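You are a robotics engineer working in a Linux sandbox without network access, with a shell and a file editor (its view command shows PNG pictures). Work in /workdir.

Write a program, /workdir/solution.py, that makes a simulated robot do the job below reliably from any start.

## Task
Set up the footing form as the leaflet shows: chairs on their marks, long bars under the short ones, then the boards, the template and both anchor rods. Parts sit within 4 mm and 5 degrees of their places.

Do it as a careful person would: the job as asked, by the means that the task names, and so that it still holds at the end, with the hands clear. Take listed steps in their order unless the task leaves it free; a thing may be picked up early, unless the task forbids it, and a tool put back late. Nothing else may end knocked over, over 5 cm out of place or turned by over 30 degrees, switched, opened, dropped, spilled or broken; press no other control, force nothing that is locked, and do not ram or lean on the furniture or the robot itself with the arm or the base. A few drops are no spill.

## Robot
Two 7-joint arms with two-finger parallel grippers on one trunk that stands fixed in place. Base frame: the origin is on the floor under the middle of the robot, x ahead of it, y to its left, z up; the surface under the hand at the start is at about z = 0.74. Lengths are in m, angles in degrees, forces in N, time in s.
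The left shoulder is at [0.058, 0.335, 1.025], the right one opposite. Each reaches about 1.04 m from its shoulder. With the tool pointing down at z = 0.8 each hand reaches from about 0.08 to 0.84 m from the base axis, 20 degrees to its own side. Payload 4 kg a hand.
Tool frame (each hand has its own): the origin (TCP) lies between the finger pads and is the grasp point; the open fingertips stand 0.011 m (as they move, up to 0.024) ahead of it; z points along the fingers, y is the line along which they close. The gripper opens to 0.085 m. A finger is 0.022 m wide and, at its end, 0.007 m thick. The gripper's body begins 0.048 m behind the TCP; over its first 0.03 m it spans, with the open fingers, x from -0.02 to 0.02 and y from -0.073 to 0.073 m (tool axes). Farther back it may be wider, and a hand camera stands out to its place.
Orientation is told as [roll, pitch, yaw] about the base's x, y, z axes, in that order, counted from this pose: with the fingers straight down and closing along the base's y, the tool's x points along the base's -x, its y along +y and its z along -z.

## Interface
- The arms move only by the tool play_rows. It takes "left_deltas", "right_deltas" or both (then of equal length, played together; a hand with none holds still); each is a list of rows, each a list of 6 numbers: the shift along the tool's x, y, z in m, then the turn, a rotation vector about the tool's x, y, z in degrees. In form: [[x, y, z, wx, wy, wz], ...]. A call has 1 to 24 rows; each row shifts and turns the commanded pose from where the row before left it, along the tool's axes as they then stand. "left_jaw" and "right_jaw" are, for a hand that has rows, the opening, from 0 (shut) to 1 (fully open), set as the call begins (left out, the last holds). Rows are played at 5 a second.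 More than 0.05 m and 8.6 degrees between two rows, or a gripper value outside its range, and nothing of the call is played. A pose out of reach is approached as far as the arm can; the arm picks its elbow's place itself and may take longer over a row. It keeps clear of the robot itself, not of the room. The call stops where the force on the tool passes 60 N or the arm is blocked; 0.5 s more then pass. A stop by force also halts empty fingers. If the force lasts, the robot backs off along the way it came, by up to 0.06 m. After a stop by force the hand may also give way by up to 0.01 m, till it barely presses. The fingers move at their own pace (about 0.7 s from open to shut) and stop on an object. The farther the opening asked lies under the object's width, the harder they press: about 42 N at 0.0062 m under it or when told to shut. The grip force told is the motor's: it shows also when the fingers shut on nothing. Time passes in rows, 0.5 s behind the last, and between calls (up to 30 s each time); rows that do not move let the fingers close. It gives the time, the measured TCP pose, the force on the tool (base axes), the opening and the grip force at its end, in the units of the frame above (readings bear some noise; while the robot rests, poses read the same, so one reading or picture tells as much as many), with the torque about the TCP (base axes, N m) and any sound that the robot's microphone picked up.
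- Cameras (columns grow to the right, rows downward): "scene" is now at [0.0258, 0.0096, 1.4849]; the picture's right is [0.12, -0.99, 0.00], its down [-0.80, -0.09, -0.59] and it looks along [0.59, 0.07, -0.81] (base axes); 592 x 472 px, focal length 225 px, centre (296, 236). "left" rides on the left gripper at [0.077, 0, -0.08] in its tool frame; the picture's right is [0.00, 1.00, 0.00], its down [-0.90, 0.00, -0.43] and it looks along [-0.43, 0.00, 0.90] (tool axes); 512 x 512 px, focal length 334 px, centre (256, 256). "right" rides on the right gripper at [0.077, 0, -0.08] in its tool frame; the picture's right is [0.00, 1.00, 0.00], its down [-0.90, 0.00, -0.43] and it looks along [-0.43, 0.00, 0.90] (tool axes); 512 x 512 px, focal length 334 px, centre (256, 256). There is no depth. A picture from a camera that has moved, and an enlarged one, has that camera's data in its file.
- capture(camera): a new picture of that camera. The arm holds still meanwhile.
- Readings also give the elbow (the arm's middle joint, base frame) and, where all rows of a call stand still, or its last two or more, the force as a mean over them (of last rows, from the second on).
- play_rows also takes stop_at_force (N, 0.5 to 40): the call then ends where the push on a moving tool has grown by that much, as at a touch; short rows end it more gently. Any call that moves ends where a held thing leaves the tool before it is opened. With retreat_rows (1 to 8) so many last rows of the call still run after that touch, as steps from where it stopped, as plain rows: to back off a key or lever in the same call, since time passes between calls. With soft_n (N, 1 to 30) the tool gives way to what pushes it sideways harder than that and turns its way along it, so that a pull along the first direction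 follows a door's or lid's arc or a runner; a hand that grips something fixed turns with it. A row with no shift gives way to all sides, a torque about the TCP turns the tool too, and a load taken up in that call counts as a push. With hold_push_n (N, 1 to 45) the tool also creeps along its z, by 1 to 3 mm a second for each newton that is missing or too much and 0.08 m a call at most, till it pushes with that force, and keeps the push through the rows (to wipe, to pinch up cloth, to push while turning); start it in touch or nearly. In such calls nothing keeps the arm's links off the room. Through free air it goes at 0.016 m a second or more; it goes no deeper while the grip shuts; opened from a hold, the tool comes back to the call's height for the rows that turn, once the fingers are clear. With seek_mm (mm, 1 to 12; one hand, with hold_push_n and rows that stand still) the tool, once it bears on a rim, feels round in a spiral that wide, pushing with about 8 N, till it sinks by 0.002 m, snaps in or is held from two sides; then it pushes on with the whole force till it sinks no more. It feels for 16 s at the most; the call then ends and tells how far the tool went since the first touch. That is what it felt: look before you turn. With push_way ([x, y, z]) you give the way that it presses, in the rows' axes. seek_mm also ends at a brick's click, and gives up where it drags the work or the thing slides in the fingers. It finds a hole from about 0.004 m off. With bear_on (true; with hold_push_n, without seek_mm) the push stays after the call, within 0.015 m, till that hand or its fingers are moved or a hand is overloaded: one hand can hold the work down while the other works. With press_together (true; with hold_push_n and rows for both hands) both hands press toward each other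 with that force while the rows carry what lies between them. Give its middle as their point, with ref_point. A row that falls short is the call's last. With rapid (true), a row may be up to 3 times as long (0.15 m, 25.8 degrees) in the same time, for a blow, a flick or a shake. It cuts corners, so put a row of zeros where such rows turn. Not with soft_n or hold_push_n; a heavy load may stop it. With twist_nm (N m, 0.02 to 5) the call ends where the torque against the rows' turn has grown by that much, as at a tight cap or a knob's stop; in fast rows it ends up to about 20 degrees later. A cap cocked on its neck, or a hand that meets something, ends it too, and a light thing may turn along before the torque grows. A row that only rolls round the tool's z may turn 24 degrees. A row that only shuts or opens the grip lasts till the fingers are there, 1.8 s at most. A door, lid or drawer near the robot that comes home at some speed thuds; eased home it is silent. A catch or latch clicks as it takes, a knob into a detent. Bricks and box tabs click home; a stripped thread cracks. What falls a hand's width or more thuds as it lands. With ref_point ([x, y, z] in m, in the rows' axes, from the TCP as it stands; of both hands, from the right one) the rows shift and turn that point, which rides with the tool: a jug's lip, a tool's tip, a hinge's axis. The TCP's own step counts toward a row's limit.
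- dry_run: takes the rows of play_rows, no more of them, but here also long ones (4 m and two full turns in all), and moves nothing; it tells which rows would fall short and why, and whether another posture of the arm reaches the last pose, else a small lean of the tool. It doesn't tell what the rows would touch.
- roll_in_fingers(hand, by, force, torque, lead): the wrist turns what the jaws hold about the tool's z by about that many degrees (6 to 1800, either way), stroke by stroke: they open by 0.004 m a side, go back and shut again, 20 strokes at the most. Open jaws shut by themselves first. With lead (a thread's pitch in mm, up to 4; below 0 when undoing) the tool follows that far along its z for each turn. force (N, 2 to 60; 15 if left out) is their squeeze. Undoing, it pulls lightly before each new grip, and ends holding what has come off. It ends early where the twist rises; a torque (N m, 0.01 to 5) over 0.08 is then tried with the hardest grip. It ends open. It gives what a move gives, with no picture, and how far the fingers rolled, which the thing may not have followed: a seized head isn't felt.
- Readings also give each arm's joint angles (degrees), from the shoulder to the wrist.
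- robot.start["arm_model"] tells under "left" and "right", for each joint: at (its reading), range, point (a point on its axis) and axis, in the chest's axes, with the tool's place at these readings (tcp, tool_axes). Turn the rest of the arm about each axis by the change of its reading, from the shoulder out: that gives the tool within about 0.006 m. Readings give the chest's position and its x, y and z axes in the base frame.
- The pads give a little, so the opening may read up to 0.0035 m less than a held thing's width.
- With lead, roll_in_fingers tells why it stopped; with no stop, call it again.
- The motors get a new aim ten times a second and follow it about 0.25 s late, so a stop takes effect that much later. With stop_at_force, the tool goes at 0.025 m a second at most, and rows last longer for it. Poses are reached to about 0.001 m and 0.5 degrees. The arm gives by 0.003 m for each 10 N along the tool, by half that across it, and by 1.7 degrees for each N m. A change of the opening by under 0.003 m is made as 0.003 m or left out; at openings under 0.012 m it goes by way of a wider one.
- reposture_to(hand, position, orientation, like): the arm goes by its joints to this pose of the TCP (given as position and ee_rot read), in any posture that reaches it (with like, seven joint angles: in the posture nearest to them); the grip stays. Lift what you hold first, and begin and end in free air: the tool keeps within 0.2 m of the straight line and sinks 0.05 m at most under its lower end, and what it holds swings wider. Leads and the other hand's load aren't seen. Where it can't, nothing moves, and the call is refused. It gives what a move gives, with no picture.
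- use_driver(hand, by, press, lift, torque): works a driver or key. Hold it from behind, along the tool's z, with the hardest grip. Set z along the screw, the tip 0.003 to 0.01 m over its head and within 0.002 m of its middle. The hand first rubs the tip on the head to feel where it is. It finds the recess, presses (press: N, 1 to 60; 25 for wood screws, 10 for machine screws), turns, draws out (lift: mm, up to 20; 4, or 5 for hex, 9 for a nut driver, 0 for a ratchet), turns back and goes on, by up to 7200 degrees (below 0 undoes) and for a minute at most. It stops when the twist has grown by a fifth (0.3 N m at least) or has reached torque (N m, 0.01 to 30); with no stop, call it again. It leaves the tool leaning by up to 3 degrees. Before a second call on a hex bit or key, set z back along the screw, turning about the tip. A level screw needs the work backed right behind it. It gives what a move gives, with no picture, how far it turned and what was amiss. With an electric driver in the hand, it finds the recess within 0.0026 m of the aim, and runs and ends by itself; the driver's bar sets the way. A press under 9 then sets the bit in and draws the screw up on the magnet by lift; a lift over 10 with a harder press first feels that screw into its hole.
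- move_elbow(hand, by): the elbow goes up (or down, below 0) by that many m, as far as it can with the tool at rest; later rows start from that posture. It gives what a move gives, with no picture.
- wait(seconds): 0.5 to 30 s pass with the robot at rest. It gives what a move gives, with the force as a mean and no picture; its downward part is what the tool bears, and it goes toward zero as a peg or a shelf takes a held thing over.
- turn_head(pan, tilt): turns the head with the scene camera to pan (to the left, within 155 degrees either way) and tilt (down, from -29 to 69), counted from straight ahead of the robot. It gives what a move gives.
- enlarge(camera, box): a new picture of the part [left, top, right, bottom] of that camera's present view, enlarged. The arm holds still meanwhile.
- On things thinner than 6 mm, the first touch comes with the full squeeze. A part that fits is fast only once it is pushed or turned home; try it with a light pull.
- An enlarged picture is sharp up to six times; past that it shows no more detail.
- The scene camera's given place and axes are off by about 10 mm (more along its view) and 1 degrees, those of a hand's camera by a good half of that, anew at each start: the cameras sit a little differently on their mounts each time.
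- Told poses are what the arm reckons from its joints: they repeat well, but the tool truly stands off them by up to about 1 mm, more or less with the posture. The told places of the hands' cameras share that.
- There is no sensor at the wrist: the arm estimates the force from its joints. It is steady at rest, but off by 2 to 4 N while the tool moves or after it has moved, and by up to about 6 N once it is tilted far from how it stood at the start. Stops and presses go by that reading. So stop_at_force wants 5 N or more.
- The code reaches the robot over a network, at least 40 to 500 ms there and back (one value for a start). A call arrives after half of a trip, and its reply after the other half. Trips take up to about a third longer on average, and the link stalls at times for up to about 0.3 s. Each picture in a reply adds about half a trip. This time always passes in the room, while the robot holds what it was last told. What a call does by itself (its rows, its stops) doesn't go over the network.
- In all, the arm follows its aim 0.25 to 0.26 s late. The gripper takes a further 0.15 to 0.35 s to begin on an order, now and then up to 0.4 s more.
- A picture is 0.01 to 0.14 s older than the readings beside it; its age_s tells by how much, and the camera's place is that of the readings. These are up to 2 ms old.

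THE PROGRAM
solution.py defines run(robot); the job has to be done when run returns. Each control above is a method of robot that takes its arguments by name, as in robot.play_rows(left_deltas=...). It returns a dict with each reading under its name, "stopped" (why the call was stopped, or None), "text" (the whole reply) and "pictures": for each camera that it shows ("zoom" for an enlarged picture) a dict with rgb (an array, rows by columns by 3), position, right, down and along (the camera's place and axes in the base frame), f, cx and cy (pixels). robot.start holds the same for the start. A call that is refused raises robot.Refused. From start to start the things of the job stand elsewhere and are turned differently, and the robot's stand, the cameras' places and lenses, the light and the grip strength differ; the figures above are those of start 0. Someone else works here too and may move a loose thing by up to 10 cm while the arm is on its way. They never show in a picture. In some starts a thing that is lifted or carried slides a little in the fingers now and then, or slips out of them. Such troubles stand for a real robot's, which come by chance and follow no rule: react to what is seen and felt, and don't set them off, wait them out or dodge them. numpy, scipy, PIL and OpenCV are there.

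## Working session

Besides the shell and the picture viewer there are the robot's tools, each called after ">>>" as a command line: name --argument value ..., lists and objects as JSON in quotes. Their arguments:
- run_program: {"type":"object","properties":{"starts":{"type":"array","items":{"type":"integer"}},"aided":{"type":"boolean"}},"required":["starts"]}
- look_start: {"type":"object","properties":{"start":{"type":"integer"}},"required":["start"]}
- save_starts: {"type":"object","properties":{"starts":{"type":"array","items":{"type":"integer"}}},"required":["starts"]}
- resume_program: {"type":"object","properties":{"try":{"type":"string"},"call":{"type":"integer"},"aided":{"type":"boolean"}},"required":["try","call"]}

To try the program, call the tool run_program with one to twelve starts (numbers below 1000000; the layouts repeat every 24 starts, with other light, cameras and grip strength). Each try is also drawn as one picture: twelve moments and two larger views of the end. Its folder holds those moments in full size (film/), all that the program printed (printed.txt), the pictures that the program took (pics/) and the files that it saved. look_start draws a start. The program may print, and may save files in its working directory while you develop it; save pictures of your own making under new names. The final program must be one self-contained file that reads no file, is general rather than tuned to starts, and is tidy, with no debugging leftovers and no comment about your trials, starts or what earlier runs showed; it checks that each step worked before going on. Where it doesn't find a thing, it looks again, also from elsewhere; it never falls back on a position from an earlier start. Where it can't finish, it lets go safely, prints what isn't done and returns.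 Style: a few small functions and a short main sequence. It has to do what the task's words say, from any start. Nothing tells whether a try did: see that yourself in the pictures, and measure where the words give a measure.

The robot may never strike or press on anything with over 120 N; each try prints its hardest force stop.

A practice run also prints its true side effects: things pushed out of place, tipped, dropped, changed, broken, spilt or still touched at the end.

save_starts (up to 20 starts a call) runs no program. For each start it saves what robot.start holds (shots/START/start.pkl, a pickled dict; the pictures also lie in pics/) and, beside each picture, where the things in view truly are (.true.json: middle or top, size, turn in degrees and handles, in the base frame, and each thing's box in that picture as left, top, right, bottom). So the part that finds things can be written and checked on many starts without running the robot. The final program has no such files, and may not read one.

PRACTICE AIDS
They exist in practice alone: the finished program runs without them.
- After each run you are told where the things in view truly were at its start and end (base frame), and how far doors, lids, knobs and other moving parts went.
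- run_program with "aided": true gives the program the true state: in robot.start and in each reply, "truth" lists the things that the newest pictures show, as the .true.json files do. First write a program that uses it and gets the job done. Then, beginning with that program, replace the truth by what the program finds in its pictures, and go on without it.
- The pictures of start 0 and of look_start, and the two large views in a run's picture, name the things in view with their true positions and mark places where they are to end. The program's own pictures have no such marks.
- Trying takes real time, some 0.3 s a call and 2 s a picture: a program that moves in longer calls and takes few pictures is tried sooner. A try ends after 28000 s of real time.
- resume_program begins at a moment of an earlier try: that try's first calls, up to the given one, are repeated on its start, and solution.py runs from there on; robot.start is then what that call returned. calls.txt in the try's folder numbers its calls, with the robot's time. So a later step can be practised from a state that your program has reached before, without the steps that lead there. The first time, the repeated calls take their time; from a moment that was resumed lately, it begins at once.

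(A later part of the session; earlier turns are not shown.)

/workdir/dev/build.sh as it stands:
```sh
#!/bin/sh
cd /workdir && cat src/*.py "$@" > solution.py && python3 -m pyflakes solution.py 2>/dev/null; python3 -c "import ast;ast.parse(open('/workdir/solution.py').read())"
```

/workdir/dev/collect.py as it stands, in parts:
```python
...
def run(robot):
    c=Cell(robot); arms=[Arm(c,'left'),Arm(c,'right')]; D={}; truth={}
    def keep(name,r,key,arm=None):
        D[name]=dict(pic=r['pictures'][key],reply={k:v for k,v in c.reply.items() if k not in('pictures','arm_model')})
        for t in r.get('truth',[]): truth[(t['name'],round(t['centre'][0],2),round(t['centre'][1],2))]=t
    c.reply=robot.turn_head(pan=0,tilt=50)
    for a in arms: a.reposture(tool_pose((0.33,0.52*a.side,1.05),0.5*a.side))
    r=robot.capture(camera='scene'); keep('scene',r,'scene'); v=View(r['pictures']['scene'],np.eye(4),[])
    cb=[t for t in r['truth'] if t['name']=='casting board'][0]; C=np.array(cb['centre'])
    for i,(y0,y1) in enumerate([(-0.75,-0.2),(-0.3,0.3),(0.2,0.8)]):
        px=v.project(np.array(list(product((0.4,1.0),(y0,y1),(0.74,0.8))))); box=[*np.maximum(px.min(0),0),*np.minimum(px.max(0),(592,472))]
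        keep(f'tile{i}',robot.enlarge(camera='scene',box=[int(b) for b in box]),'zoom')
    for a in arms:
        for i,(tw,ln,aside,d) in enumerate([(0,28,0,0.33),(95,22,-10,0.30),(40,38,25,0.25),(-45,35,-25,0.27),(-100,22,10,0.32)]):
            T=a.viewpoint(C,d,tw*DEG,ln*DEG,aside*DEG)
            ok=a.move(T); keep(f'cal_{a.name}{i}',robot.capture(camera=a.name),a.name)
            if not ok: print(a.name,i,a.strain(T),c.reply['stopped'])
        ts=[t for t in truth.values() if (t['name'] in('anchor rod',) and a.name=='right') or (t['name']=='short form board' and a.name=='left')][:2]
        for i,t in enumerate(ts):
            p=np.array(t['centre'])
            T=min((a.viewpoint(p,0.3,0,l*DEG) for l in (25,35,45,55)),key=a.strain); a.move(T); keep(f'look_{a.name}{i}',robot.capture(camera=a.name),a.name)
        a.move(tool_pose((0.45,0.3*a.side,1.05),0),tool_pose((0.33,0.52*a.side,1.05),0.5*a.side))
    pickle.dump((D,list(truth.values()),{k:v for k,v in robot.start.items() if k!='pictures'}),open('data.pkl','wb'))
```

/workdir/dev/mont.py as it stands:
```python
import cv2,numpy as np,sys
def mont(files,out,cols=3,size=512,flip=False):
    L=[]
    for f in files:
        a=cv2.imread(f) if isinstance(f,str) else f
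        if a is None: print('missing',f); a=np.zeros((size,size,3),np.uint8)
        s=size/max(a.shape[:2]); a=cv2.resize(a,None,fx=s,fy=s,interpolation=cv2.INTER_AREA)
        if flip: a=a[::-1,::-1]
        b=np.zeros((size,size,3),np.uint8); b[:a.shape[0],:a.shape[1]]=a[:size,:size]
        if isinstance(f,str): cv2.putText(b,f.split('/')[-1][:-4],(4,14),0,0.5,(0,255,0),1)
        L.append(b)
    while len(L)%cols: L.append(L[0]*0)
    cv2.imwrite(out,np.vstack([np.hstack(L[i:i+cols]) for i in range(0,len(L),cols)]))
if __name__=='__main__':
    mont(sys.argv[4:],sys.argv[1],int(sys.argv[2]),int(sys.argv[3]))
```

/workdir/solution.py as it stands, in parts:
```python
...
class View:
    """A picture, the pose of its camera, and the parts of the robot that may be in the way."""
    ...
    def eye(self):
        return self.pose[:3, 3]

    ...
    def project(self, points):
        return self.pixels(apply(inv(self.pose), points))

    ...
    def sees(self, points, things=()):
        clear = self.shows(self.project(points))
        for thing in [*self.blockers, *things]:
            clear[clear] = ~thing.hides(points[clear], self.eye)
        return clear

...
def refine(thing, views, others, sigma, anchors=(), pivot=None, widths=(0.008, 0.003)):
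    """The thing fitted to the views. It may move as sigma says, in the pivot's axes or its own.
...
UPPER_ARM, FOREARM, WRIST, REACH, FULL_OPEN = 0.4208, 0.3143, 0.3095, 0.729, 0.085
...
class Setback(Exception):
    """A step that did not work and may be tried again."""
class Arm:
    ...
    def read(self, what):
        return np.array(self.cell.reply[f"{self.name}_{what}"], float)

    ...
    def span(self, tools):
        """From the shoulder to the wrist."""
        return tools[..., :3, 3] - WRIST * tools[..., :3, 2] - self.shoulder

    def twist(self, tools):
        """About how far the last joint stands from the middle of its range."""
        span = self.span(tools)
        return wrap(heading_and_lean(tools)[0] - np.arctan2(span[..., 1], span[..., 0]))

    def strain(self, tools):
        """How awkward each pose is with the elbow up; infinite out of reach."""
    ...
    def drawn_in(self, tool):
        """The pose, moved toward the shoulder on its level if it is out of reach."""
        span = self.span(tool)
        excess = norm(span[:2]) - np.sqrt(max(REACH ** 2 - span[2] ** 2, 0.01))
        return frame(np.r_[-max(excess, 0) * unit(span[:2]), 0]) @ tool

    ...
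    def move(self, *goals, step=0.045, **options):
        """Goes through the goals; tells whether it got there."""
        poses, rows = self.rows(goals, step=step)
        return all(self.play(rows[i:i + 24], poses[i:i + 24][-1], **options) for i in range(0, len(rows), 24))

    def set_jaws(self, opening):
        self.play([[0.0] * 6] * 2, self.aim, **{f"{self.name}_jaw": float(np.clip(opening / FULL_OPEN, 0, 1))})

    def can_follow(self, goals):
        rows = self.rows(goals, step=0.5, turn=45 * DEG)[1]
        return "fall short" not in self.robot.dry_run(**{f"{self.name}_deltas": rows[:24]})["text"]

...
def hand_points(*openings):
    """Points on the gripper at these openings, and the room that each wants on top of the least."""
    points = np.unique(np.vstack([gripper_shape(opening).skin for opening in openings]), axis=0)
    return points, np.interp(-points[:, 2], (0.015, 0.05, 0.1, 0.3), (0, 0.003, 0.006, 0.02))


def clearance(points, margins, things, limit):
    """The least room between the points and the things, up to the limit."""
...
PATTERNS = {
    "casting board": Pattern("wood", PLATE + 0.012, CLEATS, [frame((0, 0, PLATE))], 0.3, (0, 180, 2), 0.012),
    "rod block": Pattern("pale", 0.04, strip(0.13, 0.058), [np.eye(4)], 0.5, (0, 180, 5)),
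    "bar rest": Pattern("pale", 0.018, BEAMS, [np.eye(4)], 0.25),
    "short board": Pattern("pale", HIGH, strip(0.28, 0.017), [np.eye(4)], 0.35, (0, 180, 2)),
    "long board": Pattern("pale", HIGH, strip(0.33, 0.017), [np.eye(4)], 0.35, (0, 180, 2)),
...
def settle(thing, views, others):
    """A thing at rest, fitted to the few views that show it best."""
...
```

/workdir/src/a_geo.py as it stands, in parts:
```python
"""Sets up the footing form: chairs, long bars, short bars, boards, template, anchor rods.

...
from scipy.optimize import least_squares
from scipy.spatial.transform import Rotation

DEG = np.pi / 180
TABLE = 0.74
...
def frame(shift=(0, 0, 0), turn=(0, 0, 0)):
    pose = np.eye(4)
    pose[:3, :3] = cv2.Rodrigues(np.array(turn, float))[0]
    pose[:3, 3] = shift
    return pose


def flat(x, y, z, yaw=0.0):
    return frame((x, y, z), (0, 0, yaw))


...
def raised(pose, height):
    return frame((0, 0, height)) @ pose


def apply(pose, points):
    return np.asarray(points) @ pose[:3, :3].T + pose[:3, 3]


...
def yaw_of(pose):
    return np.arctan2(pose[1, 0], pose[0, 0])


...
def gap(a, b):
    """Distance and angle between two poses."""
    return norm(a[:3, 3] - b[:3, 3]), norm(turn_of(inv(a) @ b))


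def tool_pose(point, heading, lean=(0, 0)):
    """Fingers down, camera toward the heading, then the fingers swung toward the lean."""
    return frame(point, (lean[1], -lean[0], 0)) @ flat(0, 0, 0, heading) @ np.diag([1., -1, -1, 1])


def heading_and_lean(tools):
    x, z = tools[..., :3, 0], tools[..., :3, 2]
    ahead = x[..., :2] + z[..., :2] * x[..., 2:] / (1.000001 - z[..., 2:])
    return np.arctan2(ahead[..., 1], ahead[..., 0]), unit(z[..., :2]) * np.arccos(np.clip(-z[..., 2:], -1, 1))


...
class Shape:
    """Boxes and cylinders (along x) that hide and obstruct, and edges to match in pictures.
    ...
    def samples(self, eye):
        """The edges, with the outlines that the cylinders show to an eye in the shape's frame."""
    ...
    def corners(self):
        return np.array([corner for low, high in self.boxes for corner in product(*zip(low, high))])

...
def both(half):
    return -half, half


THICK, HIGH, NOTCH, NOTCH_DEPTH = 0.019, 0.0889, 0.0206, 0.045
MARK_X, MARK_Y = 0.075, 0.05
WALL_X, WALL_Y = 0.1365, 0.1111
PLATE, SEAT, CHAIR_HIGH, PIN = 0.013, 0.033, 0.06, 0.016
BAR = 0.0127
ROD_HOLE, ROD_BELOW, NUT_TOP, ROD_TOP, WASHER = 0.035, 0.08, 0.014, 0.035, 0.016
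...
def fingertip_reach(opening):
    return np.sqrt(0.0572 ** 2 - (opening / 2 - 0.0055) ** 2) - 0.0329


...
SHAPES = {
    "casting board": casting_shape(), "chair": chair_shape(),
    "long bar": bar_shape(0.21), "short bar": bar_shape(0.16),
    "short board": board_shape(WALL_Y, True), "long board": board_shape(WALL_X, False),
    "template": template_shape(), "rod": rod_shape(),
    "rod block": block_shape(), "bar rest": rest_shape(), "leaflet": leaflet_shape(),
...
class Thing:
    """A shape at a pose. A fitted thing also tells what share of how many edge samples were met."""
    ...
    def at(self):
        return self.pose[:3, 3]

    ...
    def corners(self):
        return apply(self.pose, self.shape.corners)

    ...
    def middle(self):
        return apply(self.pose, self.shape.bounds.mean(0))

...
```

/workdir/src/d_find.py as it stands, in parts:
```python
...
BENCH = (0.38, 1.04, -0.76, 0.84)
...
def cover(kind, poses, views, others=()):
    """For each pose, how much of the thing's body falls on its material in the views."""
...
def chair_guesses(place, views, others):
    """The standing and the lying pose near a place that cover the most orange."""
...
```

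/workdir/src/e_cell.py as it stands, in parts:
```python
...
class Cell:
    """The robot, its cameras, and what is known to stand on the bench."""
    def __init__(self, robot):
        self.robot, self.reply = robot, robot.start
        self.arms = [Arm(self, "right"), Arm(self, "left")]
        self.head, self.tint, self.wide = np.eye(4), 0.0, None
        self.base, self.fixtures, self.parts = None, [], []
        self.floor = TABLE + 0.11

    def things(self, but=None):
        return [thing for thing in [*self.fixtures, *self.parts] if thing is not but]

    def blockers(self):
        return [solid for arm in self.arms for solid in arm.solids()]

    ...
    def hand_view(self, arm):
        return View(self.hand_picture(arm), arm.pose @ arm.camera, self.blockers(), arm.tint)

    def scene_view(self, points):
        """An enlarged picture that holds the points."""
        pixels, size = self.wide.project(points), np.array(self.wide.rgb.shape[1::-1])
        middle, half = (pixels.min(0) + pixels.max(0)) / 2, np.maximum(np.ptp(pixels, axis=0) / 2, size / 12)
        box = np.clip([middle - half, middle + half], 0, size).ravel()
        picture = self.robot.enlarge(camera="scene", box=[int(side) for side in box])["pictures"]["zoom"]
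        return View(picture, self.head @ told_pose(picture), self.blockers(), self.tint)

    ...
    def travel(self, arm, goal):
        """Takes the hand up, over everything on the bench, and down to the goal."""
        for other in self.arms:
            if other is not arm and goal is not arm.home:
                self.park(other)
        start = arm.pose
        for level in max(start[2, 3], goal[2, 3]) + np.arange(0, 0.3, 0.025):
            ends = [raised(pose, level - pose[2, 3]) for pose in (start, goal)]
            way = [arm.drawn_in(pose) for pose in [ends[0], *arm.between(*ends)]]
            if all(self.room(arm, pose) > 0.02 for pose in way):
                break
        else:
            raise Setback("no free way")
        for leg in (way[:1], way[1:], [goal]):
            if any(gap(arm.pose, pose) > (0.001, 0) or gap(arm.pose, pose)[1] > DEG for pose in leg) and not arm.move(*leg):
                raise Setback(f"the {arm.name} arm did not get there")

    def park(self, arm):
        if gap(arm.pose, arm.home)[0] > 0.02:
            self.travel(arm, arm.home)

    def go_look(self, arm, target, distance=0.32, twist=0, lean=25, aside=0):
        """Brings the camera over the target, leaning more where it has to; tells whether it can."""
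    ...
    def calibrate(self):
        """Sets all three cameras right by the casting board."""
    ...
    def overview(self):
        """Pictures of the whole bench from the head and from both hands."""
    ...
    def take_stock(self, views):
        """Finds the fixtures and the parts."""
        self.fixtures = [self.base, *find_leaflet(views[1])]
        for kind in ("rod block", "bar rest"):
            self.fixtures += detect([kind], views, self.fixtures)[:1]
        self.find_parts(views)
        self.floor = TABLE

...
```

```bash
cd /workdir
cat > src/f_plan.py <<'EOF'


# ---------------------------------------------------------------- planning grips

Grip = namedtuple("Grip", "tool width cost")
Stance = namedtuple("Stance", "cost part tool opening")
Plan = namedtuple("Plan", "cost arm grip pick place")
ROUND = ("long bar", "short bar", "rod")
PAD = np.array([(x, 0, z) for x in np.linspace(-0.011, 0.011, 12) for z in np.linspace(-0.037, 0, 20)])


def pad_at(pitch, heading, width):
    """A tool pose that leans toward its camera's side, and points all over its pad."""
    tool = tool_pose((0, 0, 0), heading, pitch * DEG * np.array([np.cos(heading), np.sin(heading)]))
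    return tool, apply(tool, PAD + (0, 0, fingertip_reach(width)))


def pinch(x, top, depth, pitch, width, cost=0.0, heading=0.0):
    """A grip across the part about x, with the pads that deep under the height top."""
    tool, pad = pad_at(pitch, heading, width)
    lowest = pad[:, 2].min()
    shift = (x - pad[pad[:, 2] <= lowest + depth, 0].mean(), 0, top - depth - lowest)
    return Grip(frame(shift) @ tool, width, cost + ((pitch - 15) / 35) ** 2)


def stub_grip(pitch):
    """A rod by the thread over its nut, with the fingers leaning toward the tip."""
    tool, pad = pad_at(pitch, np.pi, BAR)
    corner = pad[pad[:, 0].argmin()]
    shift = (NUT_TOP + 0.0025 - corner[0], 0, max(-corner[2], -0.0155 - pad[:, 2].min()))
    return Grip(frame(shift) @ tool, BAR, ((pitch - 50) / 12) ** 2)


@lru_cache(None)
def grips(kind):
    """The ways to hold a part, as tool poses in its frame; the fingers close along its y."""
    pitches = (-15, 0, 15, 25, 35, 45, 55, 65)
    if kind == "chair":
        ways = [pinch(0, 0.05, 0.03, pitch, 0.027) for pitch in (-65, -55, -45, -30, *pitches)]
    elif kind == "rod":
        ways = [stub_grip(pitch) for pitch in (42, 48, 54, 60)]
        ways += [pinch(x, 0, 0.007, pitch, BAR, 1 + abs(x) / 0.02, heading)
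                 for x, pitch, heading in product((-0.02, -0.032, -0.045), pitches[:-2], (0, np.pi))]
    elif kind in ROUND:
        ways = [pinch(x, 0, depth, pitch, BAR, cost + (x / 0.02) ** 2) for x, (depth, cost), pitch
                in product((0, -0.015, 0.015, -0.035, 0.035), ((0.009, 0), (0.0046, 1)), pitches)]
    elif kind == "template":
        ways = [pinch(x, THICK, 0.016, pitch, 0.038, (x / 0.03) ** 2)
                for x, pitch in product((0, -0.03, 0.03, -0.06, 0.06), pitches)]
    else:
        ways = [pinch(x, HIGH, depth, pitch, THICK, cost + (x / 0.03) ** 2) for x, (depth, cost), pitch
                in product((0, -0.025, 0.025, -0.05, 0.05), ((0.028, 0), (0.019, 1)), pitches)]
    part = Thing(kind, np.eye(4))
    return [grip for grip in ways
            if part.distance(apply(grip.tool, hand_points(round(grip.width + 0.004, 3))[0]), 0.01).min() > 0.0012]


def likenesses(kind, pose):
    """The poses in which the part looks the same."""
    turns = {"chair": 4, "rod": 1}.get(kind, 2)
    return [pose @ flat(0, 0, 0, 2 * np.pi * turn / turns) for turn in range(turns)]


def ways_to_take(kind, pose):
    """Poses, each with a cost, in which the hand may take the part to be."""
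    if kind not in ROUND:
        rolls = [(0, 0)]
    elif pose[2, 0] > 0.7:
        rolls = [(roll, 0) for roll in range(0, 360, 12)]
    else:
        rolls = [(roll, (roll / 12) ** 2) for roll in (0, -10, 10, -20, 20, -30, 30)]
    return [(same @ frame(turn=(roll * DEG, 0, 0)), cost) for same in likenesses(kind, pose) for roll, cost in rolls]


def ways_to_pick(kind, pose):
    """A bar may also be taken askew, so that the closing fingers swing it round."""
    skews = (-60, -45, -30, -15, 15, 30, 45, 60) if "bar" in kind else ()
    return ways_to_take(kind, pose) + [(same @ flat(0, 0, 0, skew * DEG), 8 + abs(skew) / 5)
                                       for same in likenesses(kind, pose) for skew in skews]


def ways_to_place(kind, pose):
    """A board may also be set down leaning on one lower edge, from where it rocks upright."""
    tilts = {"short board": (2, 4, 6, 8), "long board": (1, 2, 3)}.get(kind, ())
    edges = [(frame((0, -sign * THICK / 2, 0)), sign * tilt) for tilt in tilts for sign in (-1, 1)]
    return ways_to_take(kind, pose) + [(same @ edge @ frame(turn=(tilt * DEG, 0, 0)) @ inv(edge), 6 + 2 * abs(tilt))
                                       for same in likenesses(kind, pose) for edge, tilt in edges]


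def stance(grip, part, pose, others):
    """The cost of the tightness around the hand at a part, and the best opening for it."""
    tool, best = pose @ grip.tool, (np.inf, 0)
    skewed = abs(pose[:3, 0] @ part.pose[:3, 0]) < 0.98 and "bar" in part.kind
    if skewed and clearance(apply(pose, part.shape.skin), np.zeros(len(part.shape.skin)), others, 0.01) < 0.003:
        return best
    for margin in (0.018, 0.026, 0.034) if skewed else (0.009, 0.006, 0.004):
        opening = round(min(grip.width + 2 * margin, FULL_OPEN), 3)
        points, margins = hand_points(opening)
        own = clearance(apply(tool, points), margins, [part], 0.007)
        points, margins = hand_points(round(grip.width, 3), opening)
        points = apply(tool, points)
        room = min(own, clearance(points, margins, others, 0.007))
        if room > 0.0012 and (points[:, 2] - margins).min() > TABLE + 0.0012:
            best = min(best, (((0.007 - room) / 0.002) ** 2, opening))
        if best[0] < 0.3:
            break
    return best


def strains(arm, grip, ways):
    tools = np.array([pose for pose, _ in ways]) @ grip.tool
    return np.maximum(arm.strain(tools), arm.strain(raised(tools, 0.03))) + [cost for _, cost in ways]


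def best_stance(grip, ways, costs, others, part_at):
    best = Stance(np.inf, None, None, 0)
    for i in np.argsort(costs)[:14]:
        if costs[i] < best.cost:
            pose = ways[i][0]
            tightness, opening = stance(grip, part_at(pose), pose, others)
            if costs[i] + tightness < best.cost:
                best = Stance(costs[i] + tightness, pose, pose @ grip.tool, opening)
    return best


def plans(arms, part, goals, here, there, wanted=5):
    """The best few ways to move the part, among the things here, to a goal among the things there."""
    picks, options, found = ways_to_pick(part.kind, part.pose), [], []
    for arm, grip in product(arms, grips(part.kind)):
        costs = strains(arm, grip, picks), strains(arm, grip, goals)
        options.append((grip.cost + costs[0].min() + costs[1].min(), arm, grip, costs))
    for least, arm, grip, costs in sorted(options, key=lambda option: option[0]):
        if least == np.inf or len(found) >= wanted and least > found[wanted - 1].cost:
            break
        pick = best_stance(grip, picks, costs[0], here, lambda pose: part)
        place = best_stance(grip, goals, costs[1], there, part.moved) if pick.cost < np.inf else pick
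        if place.cost < np.inf:
            found.append(Plan(grip.cost + pick.cost + place.cost, arm, grip, pick, place))
            found.sort(key=lambda plan: plan.cost)
    return found[:wanted]


def resting_pose(kind):
    return PATTERNS[kind].poses[0]


def spare_places(cell, part, goals, later):
    """Free poses on the bench, each with the cost of taking the part from there to its goals."""
    others = cell.things(but=part) + later
    spots = [(x, y) for x in np.arange(0.46, 0.82, 0.04) for y in np.arange(-0.62, 0.7, 0.04)]
    places = []
    for yaw in np.arange(0, 360 // len(likenesses(part.kind, part.pose)), 22.5) * DEG:
        poses = np.array([flat(x, y, TABLE, yaw) @ resting_pose(part.kind) for x, y in spots])
        points = np.array([apply(pose, part.shape.core) for pose in poses])
        room = np.min([thing.distance(points.reshape(-1, 3), 0.06).reshape(len(poses), -1).min(1) for thing in others], 0)
        costs = np.min([arm.strain(poses @ same @ grip.tool) + grip.cost + strains(arm, grip, goals).min()
                        for arm in cell.arms for grip in grips(part.kind)[:8 if part.kind != "rod" else 4]
                        for same in likenesses(part.kind, np.eye(4))], 0)
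        costs += (0.06 - room) / 0.005 + norm(poses[:, :3, 3] - part.at, axis=1) / 0.3
        costs[(room < 0.02) | ~cell.on_bench(points).all(1)] = np.inf
        for i in np.argsort(costs)[:4]:
            onward = plans(cell.arms, part.moved(poses[i]), goals, others, others, 1) if costs[i] < np.inf else []
            if onward:
                cost = onward[0].cost + (0.06 - room[i]) / 0.01
                places += [(pose, cost + more) for pose, more in ways_to_take(part.kind, poses[i])]
                break
    return places
EOF
cat > src/g_work.py <<'EOF'


# ---------------------------------------------------------------- moving a part

IN_HAND = (0.006, 0.0012, 0.006, 0.02, 0.12, 0.02)
SET_DOWN = (0.005, 0.005, 0.004, 0.04, 0.04, 0.05)
SQUEEZE = {"chair": 0.004}


def key_points(kind):
    (low, high) = SHAPES[kind].bounds
    return np.array([(low[0], 0, 0), (high[0], 0, 0)] if kind in ROUND else list(product(*zip(low, high))))


def nearest_likeness(part, pose):
    """The likeness of the pose that the part is nearest to, and how far its farthest corner is off."""
    points = key_points(part.kind)
    return min(((same, norm(apply(same, points) - apply(part.pose, points), axis=1).max())
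                for same in likenesses(part.kind, pose)), key=lambda pair: pair[1])


def choose_plan(cell, part, goals, arms):
    others = cell.things(but=part)
    for plan in plans(arms, part, goals, others, others):
        tools = [plan.arm.drawn_in(raised(stance.tool, lift))
                 for stance in (plan.pick, plan.place) for lift in (0.1, 0, 0.1)]
        if plan.arm.can_follow(tools):
            return plan
    raise Setback(f"no way to move the {part.kind}")


def hover(cell, arm, tool, least):
    """The pose over the tool's, by the least height or more, in which the hand is well clear."""
    poses = [arm.drawn_in(raised(tool, height)) for height in np.arange(least, 0.25, 0.01)]
    return next((pose for pose in poses if cell.room(arm, pose) > 0.022), poses[-1])


def look_closely(cell, arm, part):
    """Measures the part and its loose neighbours from where the hand is; tells how far the part was off."""
    view, before = cell.hand_view(arm), part.at.copy()
    for thing in [part, *[other for other in cell.loose() if other is not part and apart(part, other) < 0.08]]:
        fit = settle(thing, [view], cell.things(but=thing))
        if fit.share > 0.6 and fit.count > 40:
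            thing.pose = fit.pose
        elif thing is part or fit.count > 60 and fit.share < 0.4:
            raise Setback(f"the {thing.kind} is not where it was")
    return norm(part.at - before)


def apart(a, b):
    return b.distance(apply(a.pose, a.shape.core)).min()


def check_grip(arm, grip):
    if not -0.005 < arm.read("opening") - grip.width < 0.003:
        raise Setback("the fingers do not hold the part")


def pick_up(cell, part, goals):
    """Looks at the part from close by, takes it and lifts it; gives the plan that it followed."""
    plan = choose_plan(cell, part, goals, cell.arms)
    arm = plan.arm
    for _ in range(4):
        arm.set_jaws(FULL_OPEN)
        looked_from = hover(cell, arm, plan.pick.tool, 0.06)
        cell.travel(arm, looked_from)
        look_closely(cell, arm, part)
        before, plan = plan.pick.tool, choose_plan(cell, part, goals, [arm])
        distance, angle = gap(before, plan.pick.tool)
        if distance < 0.03 and angle < 20 * DEG:
            break
    arm.set_jaws(plan.pick.opening)
    over = hover(cell, arm, plan.pick.tool, 0.03)
    cell.travel(arm, over)
    if not arm.move(plan.pick.tool, step=0.005, stop_at_force=8):
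        arm.move(over)
        raise Setback(f"the fingers met something on the way to the {part.kind}")
    arm.set_jaws(plan.grip.width - SQUEEZE.get(part.kind, 0.008))
    cell.parts.remove(part)
    arm.load = part.moved(inv(arm.pose) @ plan.pick.part)
    check_grip(arm, plan.grip)
    lifted = hover(cell, arm, arm.pose, 0.03)
    if not (arm.move(raised(arm.pose, 0.012), step=0.004) and arm.move(lifted, step=0.02)):
        raise Setback(f"the {part.kind} did not come up")
    return plan


def track(cell, arm):
    """Measures where the part in the fingers is among the things around it."""
    part = arm.load.moved(arm.pose @ arm.load.pose)
    views = [cell.hand_view(arm), cell.scene_view(part.middle + np.vstack([part.corners - part.middle, 0.08 * np.eye(3), -0.08 * np.eye(3)]))]
    anchors = [thing for thing in [cell.base, *cell.placed()] if apart(part, thing) < 0.15]
    pad, best = arm.pose @ frame((0, 0, 0.015)), None
    for slide, sink, turn in sorted(product((0, -0.012, 0.012), (0, 0.01), (0, -0.2, 0.2)), key=np.count_nonzero):
        guess = part.moved(pad @ frame((slide, 0, sink), (0, turn, 0)) @ inv(pad) @ part.pose)
        fit = refine(guess, views, cell.things(), IN_HAND, anchors, pad, (0.008, 0.004, 0.0015))
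        best = fit if best is None or fit.share > best.share + 0.03 else best
        if best.share > 0.75:
            break
    if best.share < 0.5:
        raise Setback(f"the {part.kind} does not show in the fingers")
    arm.load.pose = inv(arm.pose) @ best.pose
    return best


def tool_for(arm, pose):
    """The tool's pose that brings the load to that pose; a round one need not roll for it."""
    tool = pose @ inv(arm.load.pose)
    if arm.load.kind in ROUND:
        turn = inv(pose)[:3, :3] @ (arm.pose @ arm.load.pose)[:3, :3]
        tool = pose @ frame(turn=(np.arctan2(turn[2, 1] - turn[1, 2], turn[1, 1] + turn[2, 2]), 0, 0)) @ inv(arm.load.pose)
    return tool


def free_height(cell, kind, pose):
    """How far over its goal a part is clear of everything, also when it is a little off."""
    skin = SHAPES[kind].skin
    return next(height for height in np.arange(0.01, 0.3, 0.002)
                if clearance(apply(raised(pose, height), skin), np.zeros(len(skin)), cell.things(), 0.01) > 0.004)


def line_up(cell, arm, pose):
    """Brings the load to the pose by looking and correcting."""
    for _ in range(4):
        if not arm.move(arm.drawn_in(tool_for(arm, pose)), step=0.01):
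            raise Setback("the hand was stopped while lining up")
        if nearest_likeness(track(cell, arm), pose)[1] < 0.0012:
            return


def set_down(cell, plan):
    """Carries the load to its goal, lowers it till it bears, and lets go."""
    arm, goal, kind = plan.arm, plan.place.part, plan.arm.load.kind
    height = free_height(cell, kind, goal)
    cell.travel(arm, hover(cell, arm, goal @ inv(arm.load.pose), height + 0.015))
    check_grip(arm, plan.grip)
    track(cell, arm)
    for force in (8, 8, 12, 16):
        line_up(cell, arm, raised(goal, height))
        tool = tool_for(arm, goal)
        arm.move(arm.drawn_in(raised(tool, height)))
        arm.move(raised(tool, -0.0005), step=0.003, stop_at_force=force)
        check_grip(arm, plan.grip)
        if gap(arm.pose, tool)[0] < 0.003:
            return let_go(cell, arm, plan.place.opening)
        arm.move(arm.drawn_in(raised(tool, height)), step=0.01)
        track(cell, arm)
    raise Setback(f"the {kind} does not go down")


def let_go(cell, arm, opening):
    """Opens the fingers and lifts them clear; gives the part as it was left."""
    part, arm.load = arm.load.moved(arm.pose @ arm.load.pose), None
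    arm.set_jaws(opening)
    cell.parts.append(part)
    arm.move(hover(cell, arm, arm.pose, 0.05), step=0.015)
    arm.set_jaws(FULL_OPEN)
    return part


def inspect(cell, arm, part, expected):
    """Measures a part that has just been set down, and the placed ones around it."""
    region = part.middle + np.vstack([part.corners - part.middle, 0.1 * np.eye(3), -0.1 * np.eye(3)])
    cell.go_look(arm, part.middle, 0.26)
    views = [cell.hand_view(arm), cell.scene_view(region)]
    part.pose = expected
    for thing in [part, *cell.placed()]:
        fit = refine(thing, views, cell.things(but=thing), SET_DOWN, [cell.base], widths=(0.006, 0.003, 0.0015))
        if fit.share > 0.55 and fit.count > 40:
            thing.pose = fit.pose
        elif thing is part:
            raise Setback(f"the {part.kind} is not where it was put")


def move_part(cell, part, goals):
    plan = pick_up(cell, part, goals)
    return plan.arm, set_down(cell, plan)


# ---------------------------------------------------------------- the form

class Slot:
    """A place in the form, with the slots that it rests on and the part that fills it."""

    def __init__(self, kind, pose, tolerance, supports=()):
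        self.kind, self.pose, self.tolerance, self.supports, self.part = kind, pose, tolerance, supports, None

    def goal(self):
        """The pose, moved along with the parts that it rests on."""
        if not self.supports:
            return self.pose
        back = inv(self.pose)
        along = np.array([apply(back, support.pose[:3, 3])[0] for support in self.supports])
        shifts = []
        for x, support in zip(along, self.supports):
            moved = support.part.pose @ inv(nearest_likeness(support.part, support.pose)[0])
            shifts.append(apply(back @ moved @ self.pose, (x, 0, 0)) - (x, 0, 0))
        yaw = (shifts[1][1] - shifts[0][1]) / (along[1] - along[0]) if len(shifts) > 1 else 0
        shift = self.pose[:3, :3] @ np.mean(shifts, 0)
        return frame((*shift[:2], 0)) @ self.pose @ flat(0, 0, 0, yaw)


def form_slots(base):
    """The places of all parts in the leaflet's order; of like parts the farthest comes first."""
    def slots(kind, tolerance, poses, under=()):
        made = [Slot(kind, base @ pose, tolerance) for pose in poses]
        for slot in made:
            axis = Thing(kind, slot.pose).corners
            slot.supports = [other for other in under if crosses(axis, other)]
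        return sorted(made, key=lambda slot: -slot.pose[0, 3])

    def crosses(corners, other):
        a, b = apply(inv(base), corners)[:, :2], apply(inv(base), Thing(other.kind, other.pose).corners)[:, :2]
        return (a.min(0) < b.max(0)).all() and (b.min(0) < a.max(0)).all()

    across, upright = np.pi / 2, (0, -np.pi / 2, 0)
    chairs = slots("chair", 0.002, [flat(x, y, 0) for x in both(MARK_X) for y in both(MARK_Y)])
    long_bars = slots("long bar", 0.0025, [flat(0, y, SEAT + BAR / 2) for y in both(MARK_Y)], chairs)
    short_bars = slots("short bar", 0.0025, [flat(x, 0, SEAT + 1.5 * BAR, across) for x in both(MARK_X)], chairs)
    short_boards = slots("short board", 0.0018, [flat(x, 0, 0, across) for x in both(WALL_X)])
    long_boards = slots("long board", 0.0028, [flat(0, y, 0) for y in both(WALL_Y)], short_boards)
    template = slots("template", 0.003, [flat(0, 0, HIGH)], short_boards)
    rods = slots("rod", 0.003, [frame((x, 0, HIGH + THICK), upright) for x in both(ROD_HOLE)], template)
    return chairs + long_bars + short_bars + short_boards + long_boards + template + rods


def best_part(cell, kind, goals):
    """The loose part of that kind that is easiest to bring to the goals, and whether it goes directly."""
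    def cost(part):
        found = plans(cell.arms, part, goals, cell.things(but=part), cell.things(but=part), 1)
        return found[0].cost if found else np.inf

    parts = [part for part in cell.loose() if part.kind == kind]
    if not parts:
        raise Setback(f"no {kind} is to be seen")
    inside = [part for part in parts if apart(part, cell.base) < 0.06 and cell.base.distance([(*part.middle[:2], TABLE)])[0] < 0.001]
    costs = {part: cost(part) for part in inside or parts}
    part = min(costs, key=costs.get)
    return part, costs[part] < 14


def set_aside(cell, part, goals, later=()):
    """Lays the part where it can be taken to its goals from."""
    places = spare_places(cell, part, goals, list(later))
    if not places:
        raise Setback(f"no free place for the {part.kind}")
    arm, part = move_part(cell, part, places)
    part.pose = flat(*part.at[:2], TABLE, yaw_of(part.pose)) @ frame((*-resting_pose(part.kind)[:2, 3], 0)) @ resting_pose(part.kind)
    return part


def fill(cell, slot):
    """Puts a part in the slot and checks that it sits there."""
    goals = ways_to_place(slot.kind, slot.goal())
    part, direct = best_part(cell, slot.kind, goals)
    if not direct and not plans(cell.arms, part, goals, cell.things(but=part), cell.things(but=part), 1):
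        part = set_aside(cell, part, goals)
    arm, part = move_part(cell, part, goals)
    inspect(cell, arm, part, slot.goal())
    if nearest_likeness(part, slot.pose)[1] < slot.tolerance:
        slot.part = part


def clear_rods(cell):
    """Moves rods that the finished form would keep the hand from."""
    form = [Thing(slot.kind, slot.pose) for slot in cell.slots if slot.kind != "rod" and not slot.part]
    goals = [way for slot in cell.slots if slot.kind == "rod" for way in ways_to_place("rod", slot.pose)]
    for rod in [part for part in cell.loose() if part.kind == "rod"]:
        others = cell.things(but=rod) + form
        found = plans(cell.arms, rod, goals, others, others, 1)
        if not found or found[0].cost > 14:
            set_aside(cell, rod, goals, form)


def run(robot):
    cell = Cell(robot)
    cell.calibrate()
    cell.slots = form_slots(cell.base.pose)
    cell.take_stock(cell.overview())
    for slot in cell.slots:
        if slot is cell.slots[8]:
            clear_rods(cell)
        for _ in range(3):
            if not slot.part:
                fill(cell, slot)
    for arm in cell.arms:
        cell.park(arm)
EOF
python3 - <<'EOF'
p='/workdir/src/e_cell.py'; s=open(p).read()
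s=s.replace("self.base, self.fixtures, self.parts = None, [], []","self.base, self.fixtures, self.parts, self.slots, self.bench = None, [], [], [], None")
s=s.replace('''    def blockers(self):''','''    def placed(self):
        return [slot.part for slot in self.slots if slot.part]

    def loose(self):
        return [part for part in self.parts if part not in self.placed()]

    def on_bench(self, points):
        """Which points lie among the places where things have stood."""
        return (points[..., :2] @ self.bench[:, :2].T + self.bench[:, 2] < 0).all(-1)

    def blockers(self):''')
s=s.replace('''        self.floor = TABLE

''','''        self.floor = TABLE
        self.bench = ConvexHull(np.vstack([thing.corners[:, :2] for thing in self.things()])).equations

''')
s=s.replace('''            if any(gap(arm.pose, pose) > (0.001, 0) or gap(arm.pose, pose)[1] > DEG for pose in leg) and not arm.move(*leg):''','''            distance, angle = gap(arm.pose, leg[-1])
            if (distance > 0.001 or angle > DEG / 2) and not arm.move(*leg):''')
open(p,'w').write(s)
p='/workdir/src/a_geo.py'; s=open(p).read()
s=s.replace("from scipy.spatial.transform","from scipy.spatial import ConvexHull\nfrom scipy.spatial.transform")
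open(p,'w').write(s)
EOF
cat > dev/load.py <<'EOF'
import pickle,sys,glob,time
sys.path.insert(0,'/workdir/dev')
from mont import mont
for f in sorted(glob.glob('/workdir/src/*.py')): exec(compile(open(f).read(),f,'exec'))
exec(open('/workdir/dev/common.py').read())
def unpack(d):
    bl=[]
    for k,p,b,cy in d['blockers']:
        sh=Shape(); sh.boxes=b; sh.cylinders=cy; bl.append(Thing(k,p,sh))
    return View(d,d['pose'],bl,d['tint'])
def load(path):
    V,T,S,B=pickle.load(open(path+'/data.pkl','rb'))
    c=Cell(type('R',(),{'start':S})()); c.base=Thing('casting board',B); c.slots=form_slots(B)
    return c,[unpack(d) for d in V],T
EOF
cat > dev/common.py <<'EOF'

NAMES={'bar chair':'chair','long rebar':'long bar','short rebar':'short bar','short form board':'short board','long form board':'long board','anchor template':'template','anchor rod':'rod','footing leaflet':'leaflet'}
def err(t,T):
    c=t.middle; m=[x for x in T if NAMES.get(x['name'],x['name'])==t.kind]
    if not m: return f'{t.kind} {np.round(c,3)} y{yaw_of(t.pose)/DEG:.0f} s{t.share:.2f}'
    x=min(m,key=lambda x:norm(c-x['centre'])); per=90 if t.kind=='chair' else 180
    dy=(yaw_of(t.pose)/DEG-x['yaw']-(90 if t.kind=='rod' else 0)+per/2)%per-per/2
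    return f"{t.kind} {np.round((c-x['centre'])*1000,1)} dy{dy:.1f} s{t.share:.2f}/{t.count}"
def overlay(v,things,s=2,others=()):
    im=cv2.resize(v.rgb[...,::-1].astype(np.uint8),None,fx=s,fy=s,interpolation=cv2.INTER_CUBIC)
    for t in things:
        sm=t.shape.samples(apply(inv(t.pose),v.eye))
        if not len(sm): continue
        P=apply(t.pose,sm[:,:3]); P=P[v.sees(P,[*things,*others])]
        for p in v.project(P): cv2.circle(im,tuple((((p+.5)*s-.5)*16).astype(int)),6*s,(0,255,0),-1,cv2.LINE_AA,4)
    return im
def pack(v): return dict(rgb=v.rgb.astype(np.uint8),f=v.focal,cx=v.centre[0]+.5,cy=v.centre[1]+.5,pose=v.pose,tint=v.tint,blockers=[(b.kind,b.pose,b.shape.boxes,b.shape.cylinders) for b in v.blockers])
def show_plan(p):
    def st(s):
        h,l=heading_and_lean(s.tool); return f"c{s.cost:.1f} lean{norm(l)/DEG:.0f} tw{p.arm.twist(s.tool)/DEG:.0f} L{norm(p.arm.span(s.tool)):.3f} o{s.opening*1000:.0f}"
    return f"{p.arm.name[0]} {p.cost:.1f} g{np.round(p.grip.tool[[0,2],3]*1000)} [{st(p.pick)}] [{st(p.place)}]"
EOF
cat > dev/t7.py <<'EOF'
exec(open('dev/load.py').read())
for path in sys.argv[1:]:
    c,vs,T=load(path); t0=time.time(); c.take_stock(vs); print(path,f'{time.time()-t0:.0f}s')
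    print('; '.join(err(t,T) for t in c.things()[1:]))
    for slot in c.slots:
        t0=time.time(); goals=ways_to_place(slot.kind,slot.goal())
        part,direct=best_part(c,slot.kind,goals); o=c.things(but=part); P=plans(c.arms,part,goals,o,o)
        if not P:
            pl=spare_places(c,part,goals,[]); P=plans(c.arms,part,pl,o,o) if pl else []; print('   STAGE',len(pl),end=' ')
        print('  ',slot.kind,show_plan(P[0]) if P else None,f'h{free_height(c,slot.kind,slot.pose):.3f} {time.time()-t0:.1f}s')
        part.pose=slot.pose; slot.part=part
EOF
python3 dev/t7.py runs/009_start24 runs/009_start38
```

```text
runs/009_start24 12s
leaflet [1.026 0.149 0.875] y-9 s0.00; rod block [ 0.761 -0.194  0.76 ] y91 s1.00; bar rest [ 0.586 -0.195  0.753] y91 s0.93; short board [-0.2  1.2 -1.8] dy0.5 s0.83/1152; long board [-0.9 -0.1 -1.6] dy-0.6 s0.79/984; long board [-1.6  0.6  0.5] dy-0.3 s0.72/1026; short board [-1.2  0.4 -0.3] dy0.0 s0.85/741; template [-0.2  1.1 -1.9] dy-0.5 s0.98/716; chair [1.7 0.7 1.2] dy1.2 s0.94/858; chair [0.6 2.2 0.7] dy0.1 s0.91/719; chair [ 1.4 -0.2  2.3] dy0.5 s0.91/676; long bar [ 0.7 -0.5  1.4] dy0.4 s0.96/385; short bar [1.8 0.8 0.2] dy0.4 s0.97/308; short bar [ 0.2 -0.6  1.7] dy0.4 s0.95/303; long bar [-0.2 -0.8  1.2] dy0.5 s0.92/302; rod [ 1.4  1.3 -0.4] dy-0.3 s0.87/473; rod [-0.5  1.  -0.2] dy0.4 s0.82/445
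   chair l 0.1 g[-4. 46.] [c0.0 lean25 tw40 L0.640 o45] [c0.0 lean25 tw15 L0.513 o45] h0.010 0.1s
   chair r 0.0 g[-2. 46.] [c0.0 lean15 tw35 L0.536 o45] [c0.0 lean15 tw-36 L0.656 o45] h0.010 0.1s
   chair r 1.0 g[-4. 46.] [c0.6 lean35 tw54 L0.688 o45] [c0.1 lean35 tw55 L0.620 o45] h0.010 0.2sTraceback (most recent call last):
  File "/workdir/dev/t7.py", line 7, in <module>
    part,direct=best_part(c,slot.kind,goals); o=c.things(but=part); P=plans(c.arms,part,goals,o,o)
                ~~~~~~~~~^^^^^^^^^^^^^^^^^^^
  File "/workdir/src/g_work.py", line 235, in best_part
    raise Setback(f"no {kind} is to be seen")
Setback: no chair is to be seen
```

```bash
cd /workdir && cat > dev/t8.py <<'EOF'
exec(open('dev/load.py').read())
c,vs,T=load(sys.argv[1]); kinds=sys.argv[2].split(',')
c.take_stock(vs); others=[t for t in c.things() if t.kind not in kinds]
for k in kinds:
  for sup in (TABLE,TABLE+PLATE)[:1+('bar' in k)]:
    for p in PATTERNS[k].places(vs,others,BENCH,sup):
        gs=chair_guesses(p,vs,others) if k=='chair' else [p@r for r in PATTERNS[k].poses]
        for g in gs:
            f=settle(Thing(k,g),vs,others); print(np.round(p[:3,3],3),err(f,T),round(cover(k,[f.pose],vs,others)[0],2))
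sel=[0,7,8,9,10,11]
mont([overlay(vs[i],c.things()) for i in sel],'pics/t8.png',3,500)
EOF
python3 dev/t8.py runs/009_start24 chair
```

```text
[0.996 0.81  0.74 ] chair [ 143.  1013.    -1.2] dy30.6 s0.28/240 0.84
[0.996 0.81  0.74 ] chair [ 164.4 1021.7  -21.4] dy42.5 s0.24/142 0.92
[0.97 0.8  0.74] chair [ 135.7 1007.6   -0. ] dy-33.8 s0.23/233 0.8
[0.97 0.8  0.74] chair [ 129.4 1005.   -18.5] dy6.0 s0.31/263 0.8
[1.022 0.818 0.74 ] chair [ 1.6990e+02  1.0134e+03 -7.0000e-01] dy-11.8 s0.08/282 0.92
[1.022 0.818 0.74 ] chair [ 164.9 1022.2  -22. ] dy42.3 s0.24/142 0.92
[ 0.852 -0.186  0.74 ] chair [0.7 2.2 0.6] dy0.1 s0.91/720 0.95
[ 0.852 -0.186  0.74 ] chair [ 17.7  -3.6 -13.6] dy18.5 s0.65/578 0.86
[ 0.646 -0.456  0.74 ] chair [1.7 0.7 1. ] dy1.2 s0.94/859 0.93
[ 0.646 -0.456  0.74 ] chair [  6.7 -14.7 -17.1] dy-35.1 s0.49/760 0.76
[ 0.474 -0.284  0.74 ] chair [ 1.5 -0.3  1.7] dy0.5 s0.91/677 0.96
[ 0.474 -0.284  0.74 ] chair [ 13.8  -7.7 -16.7] dy43.7 s0.62/624 0.87
```

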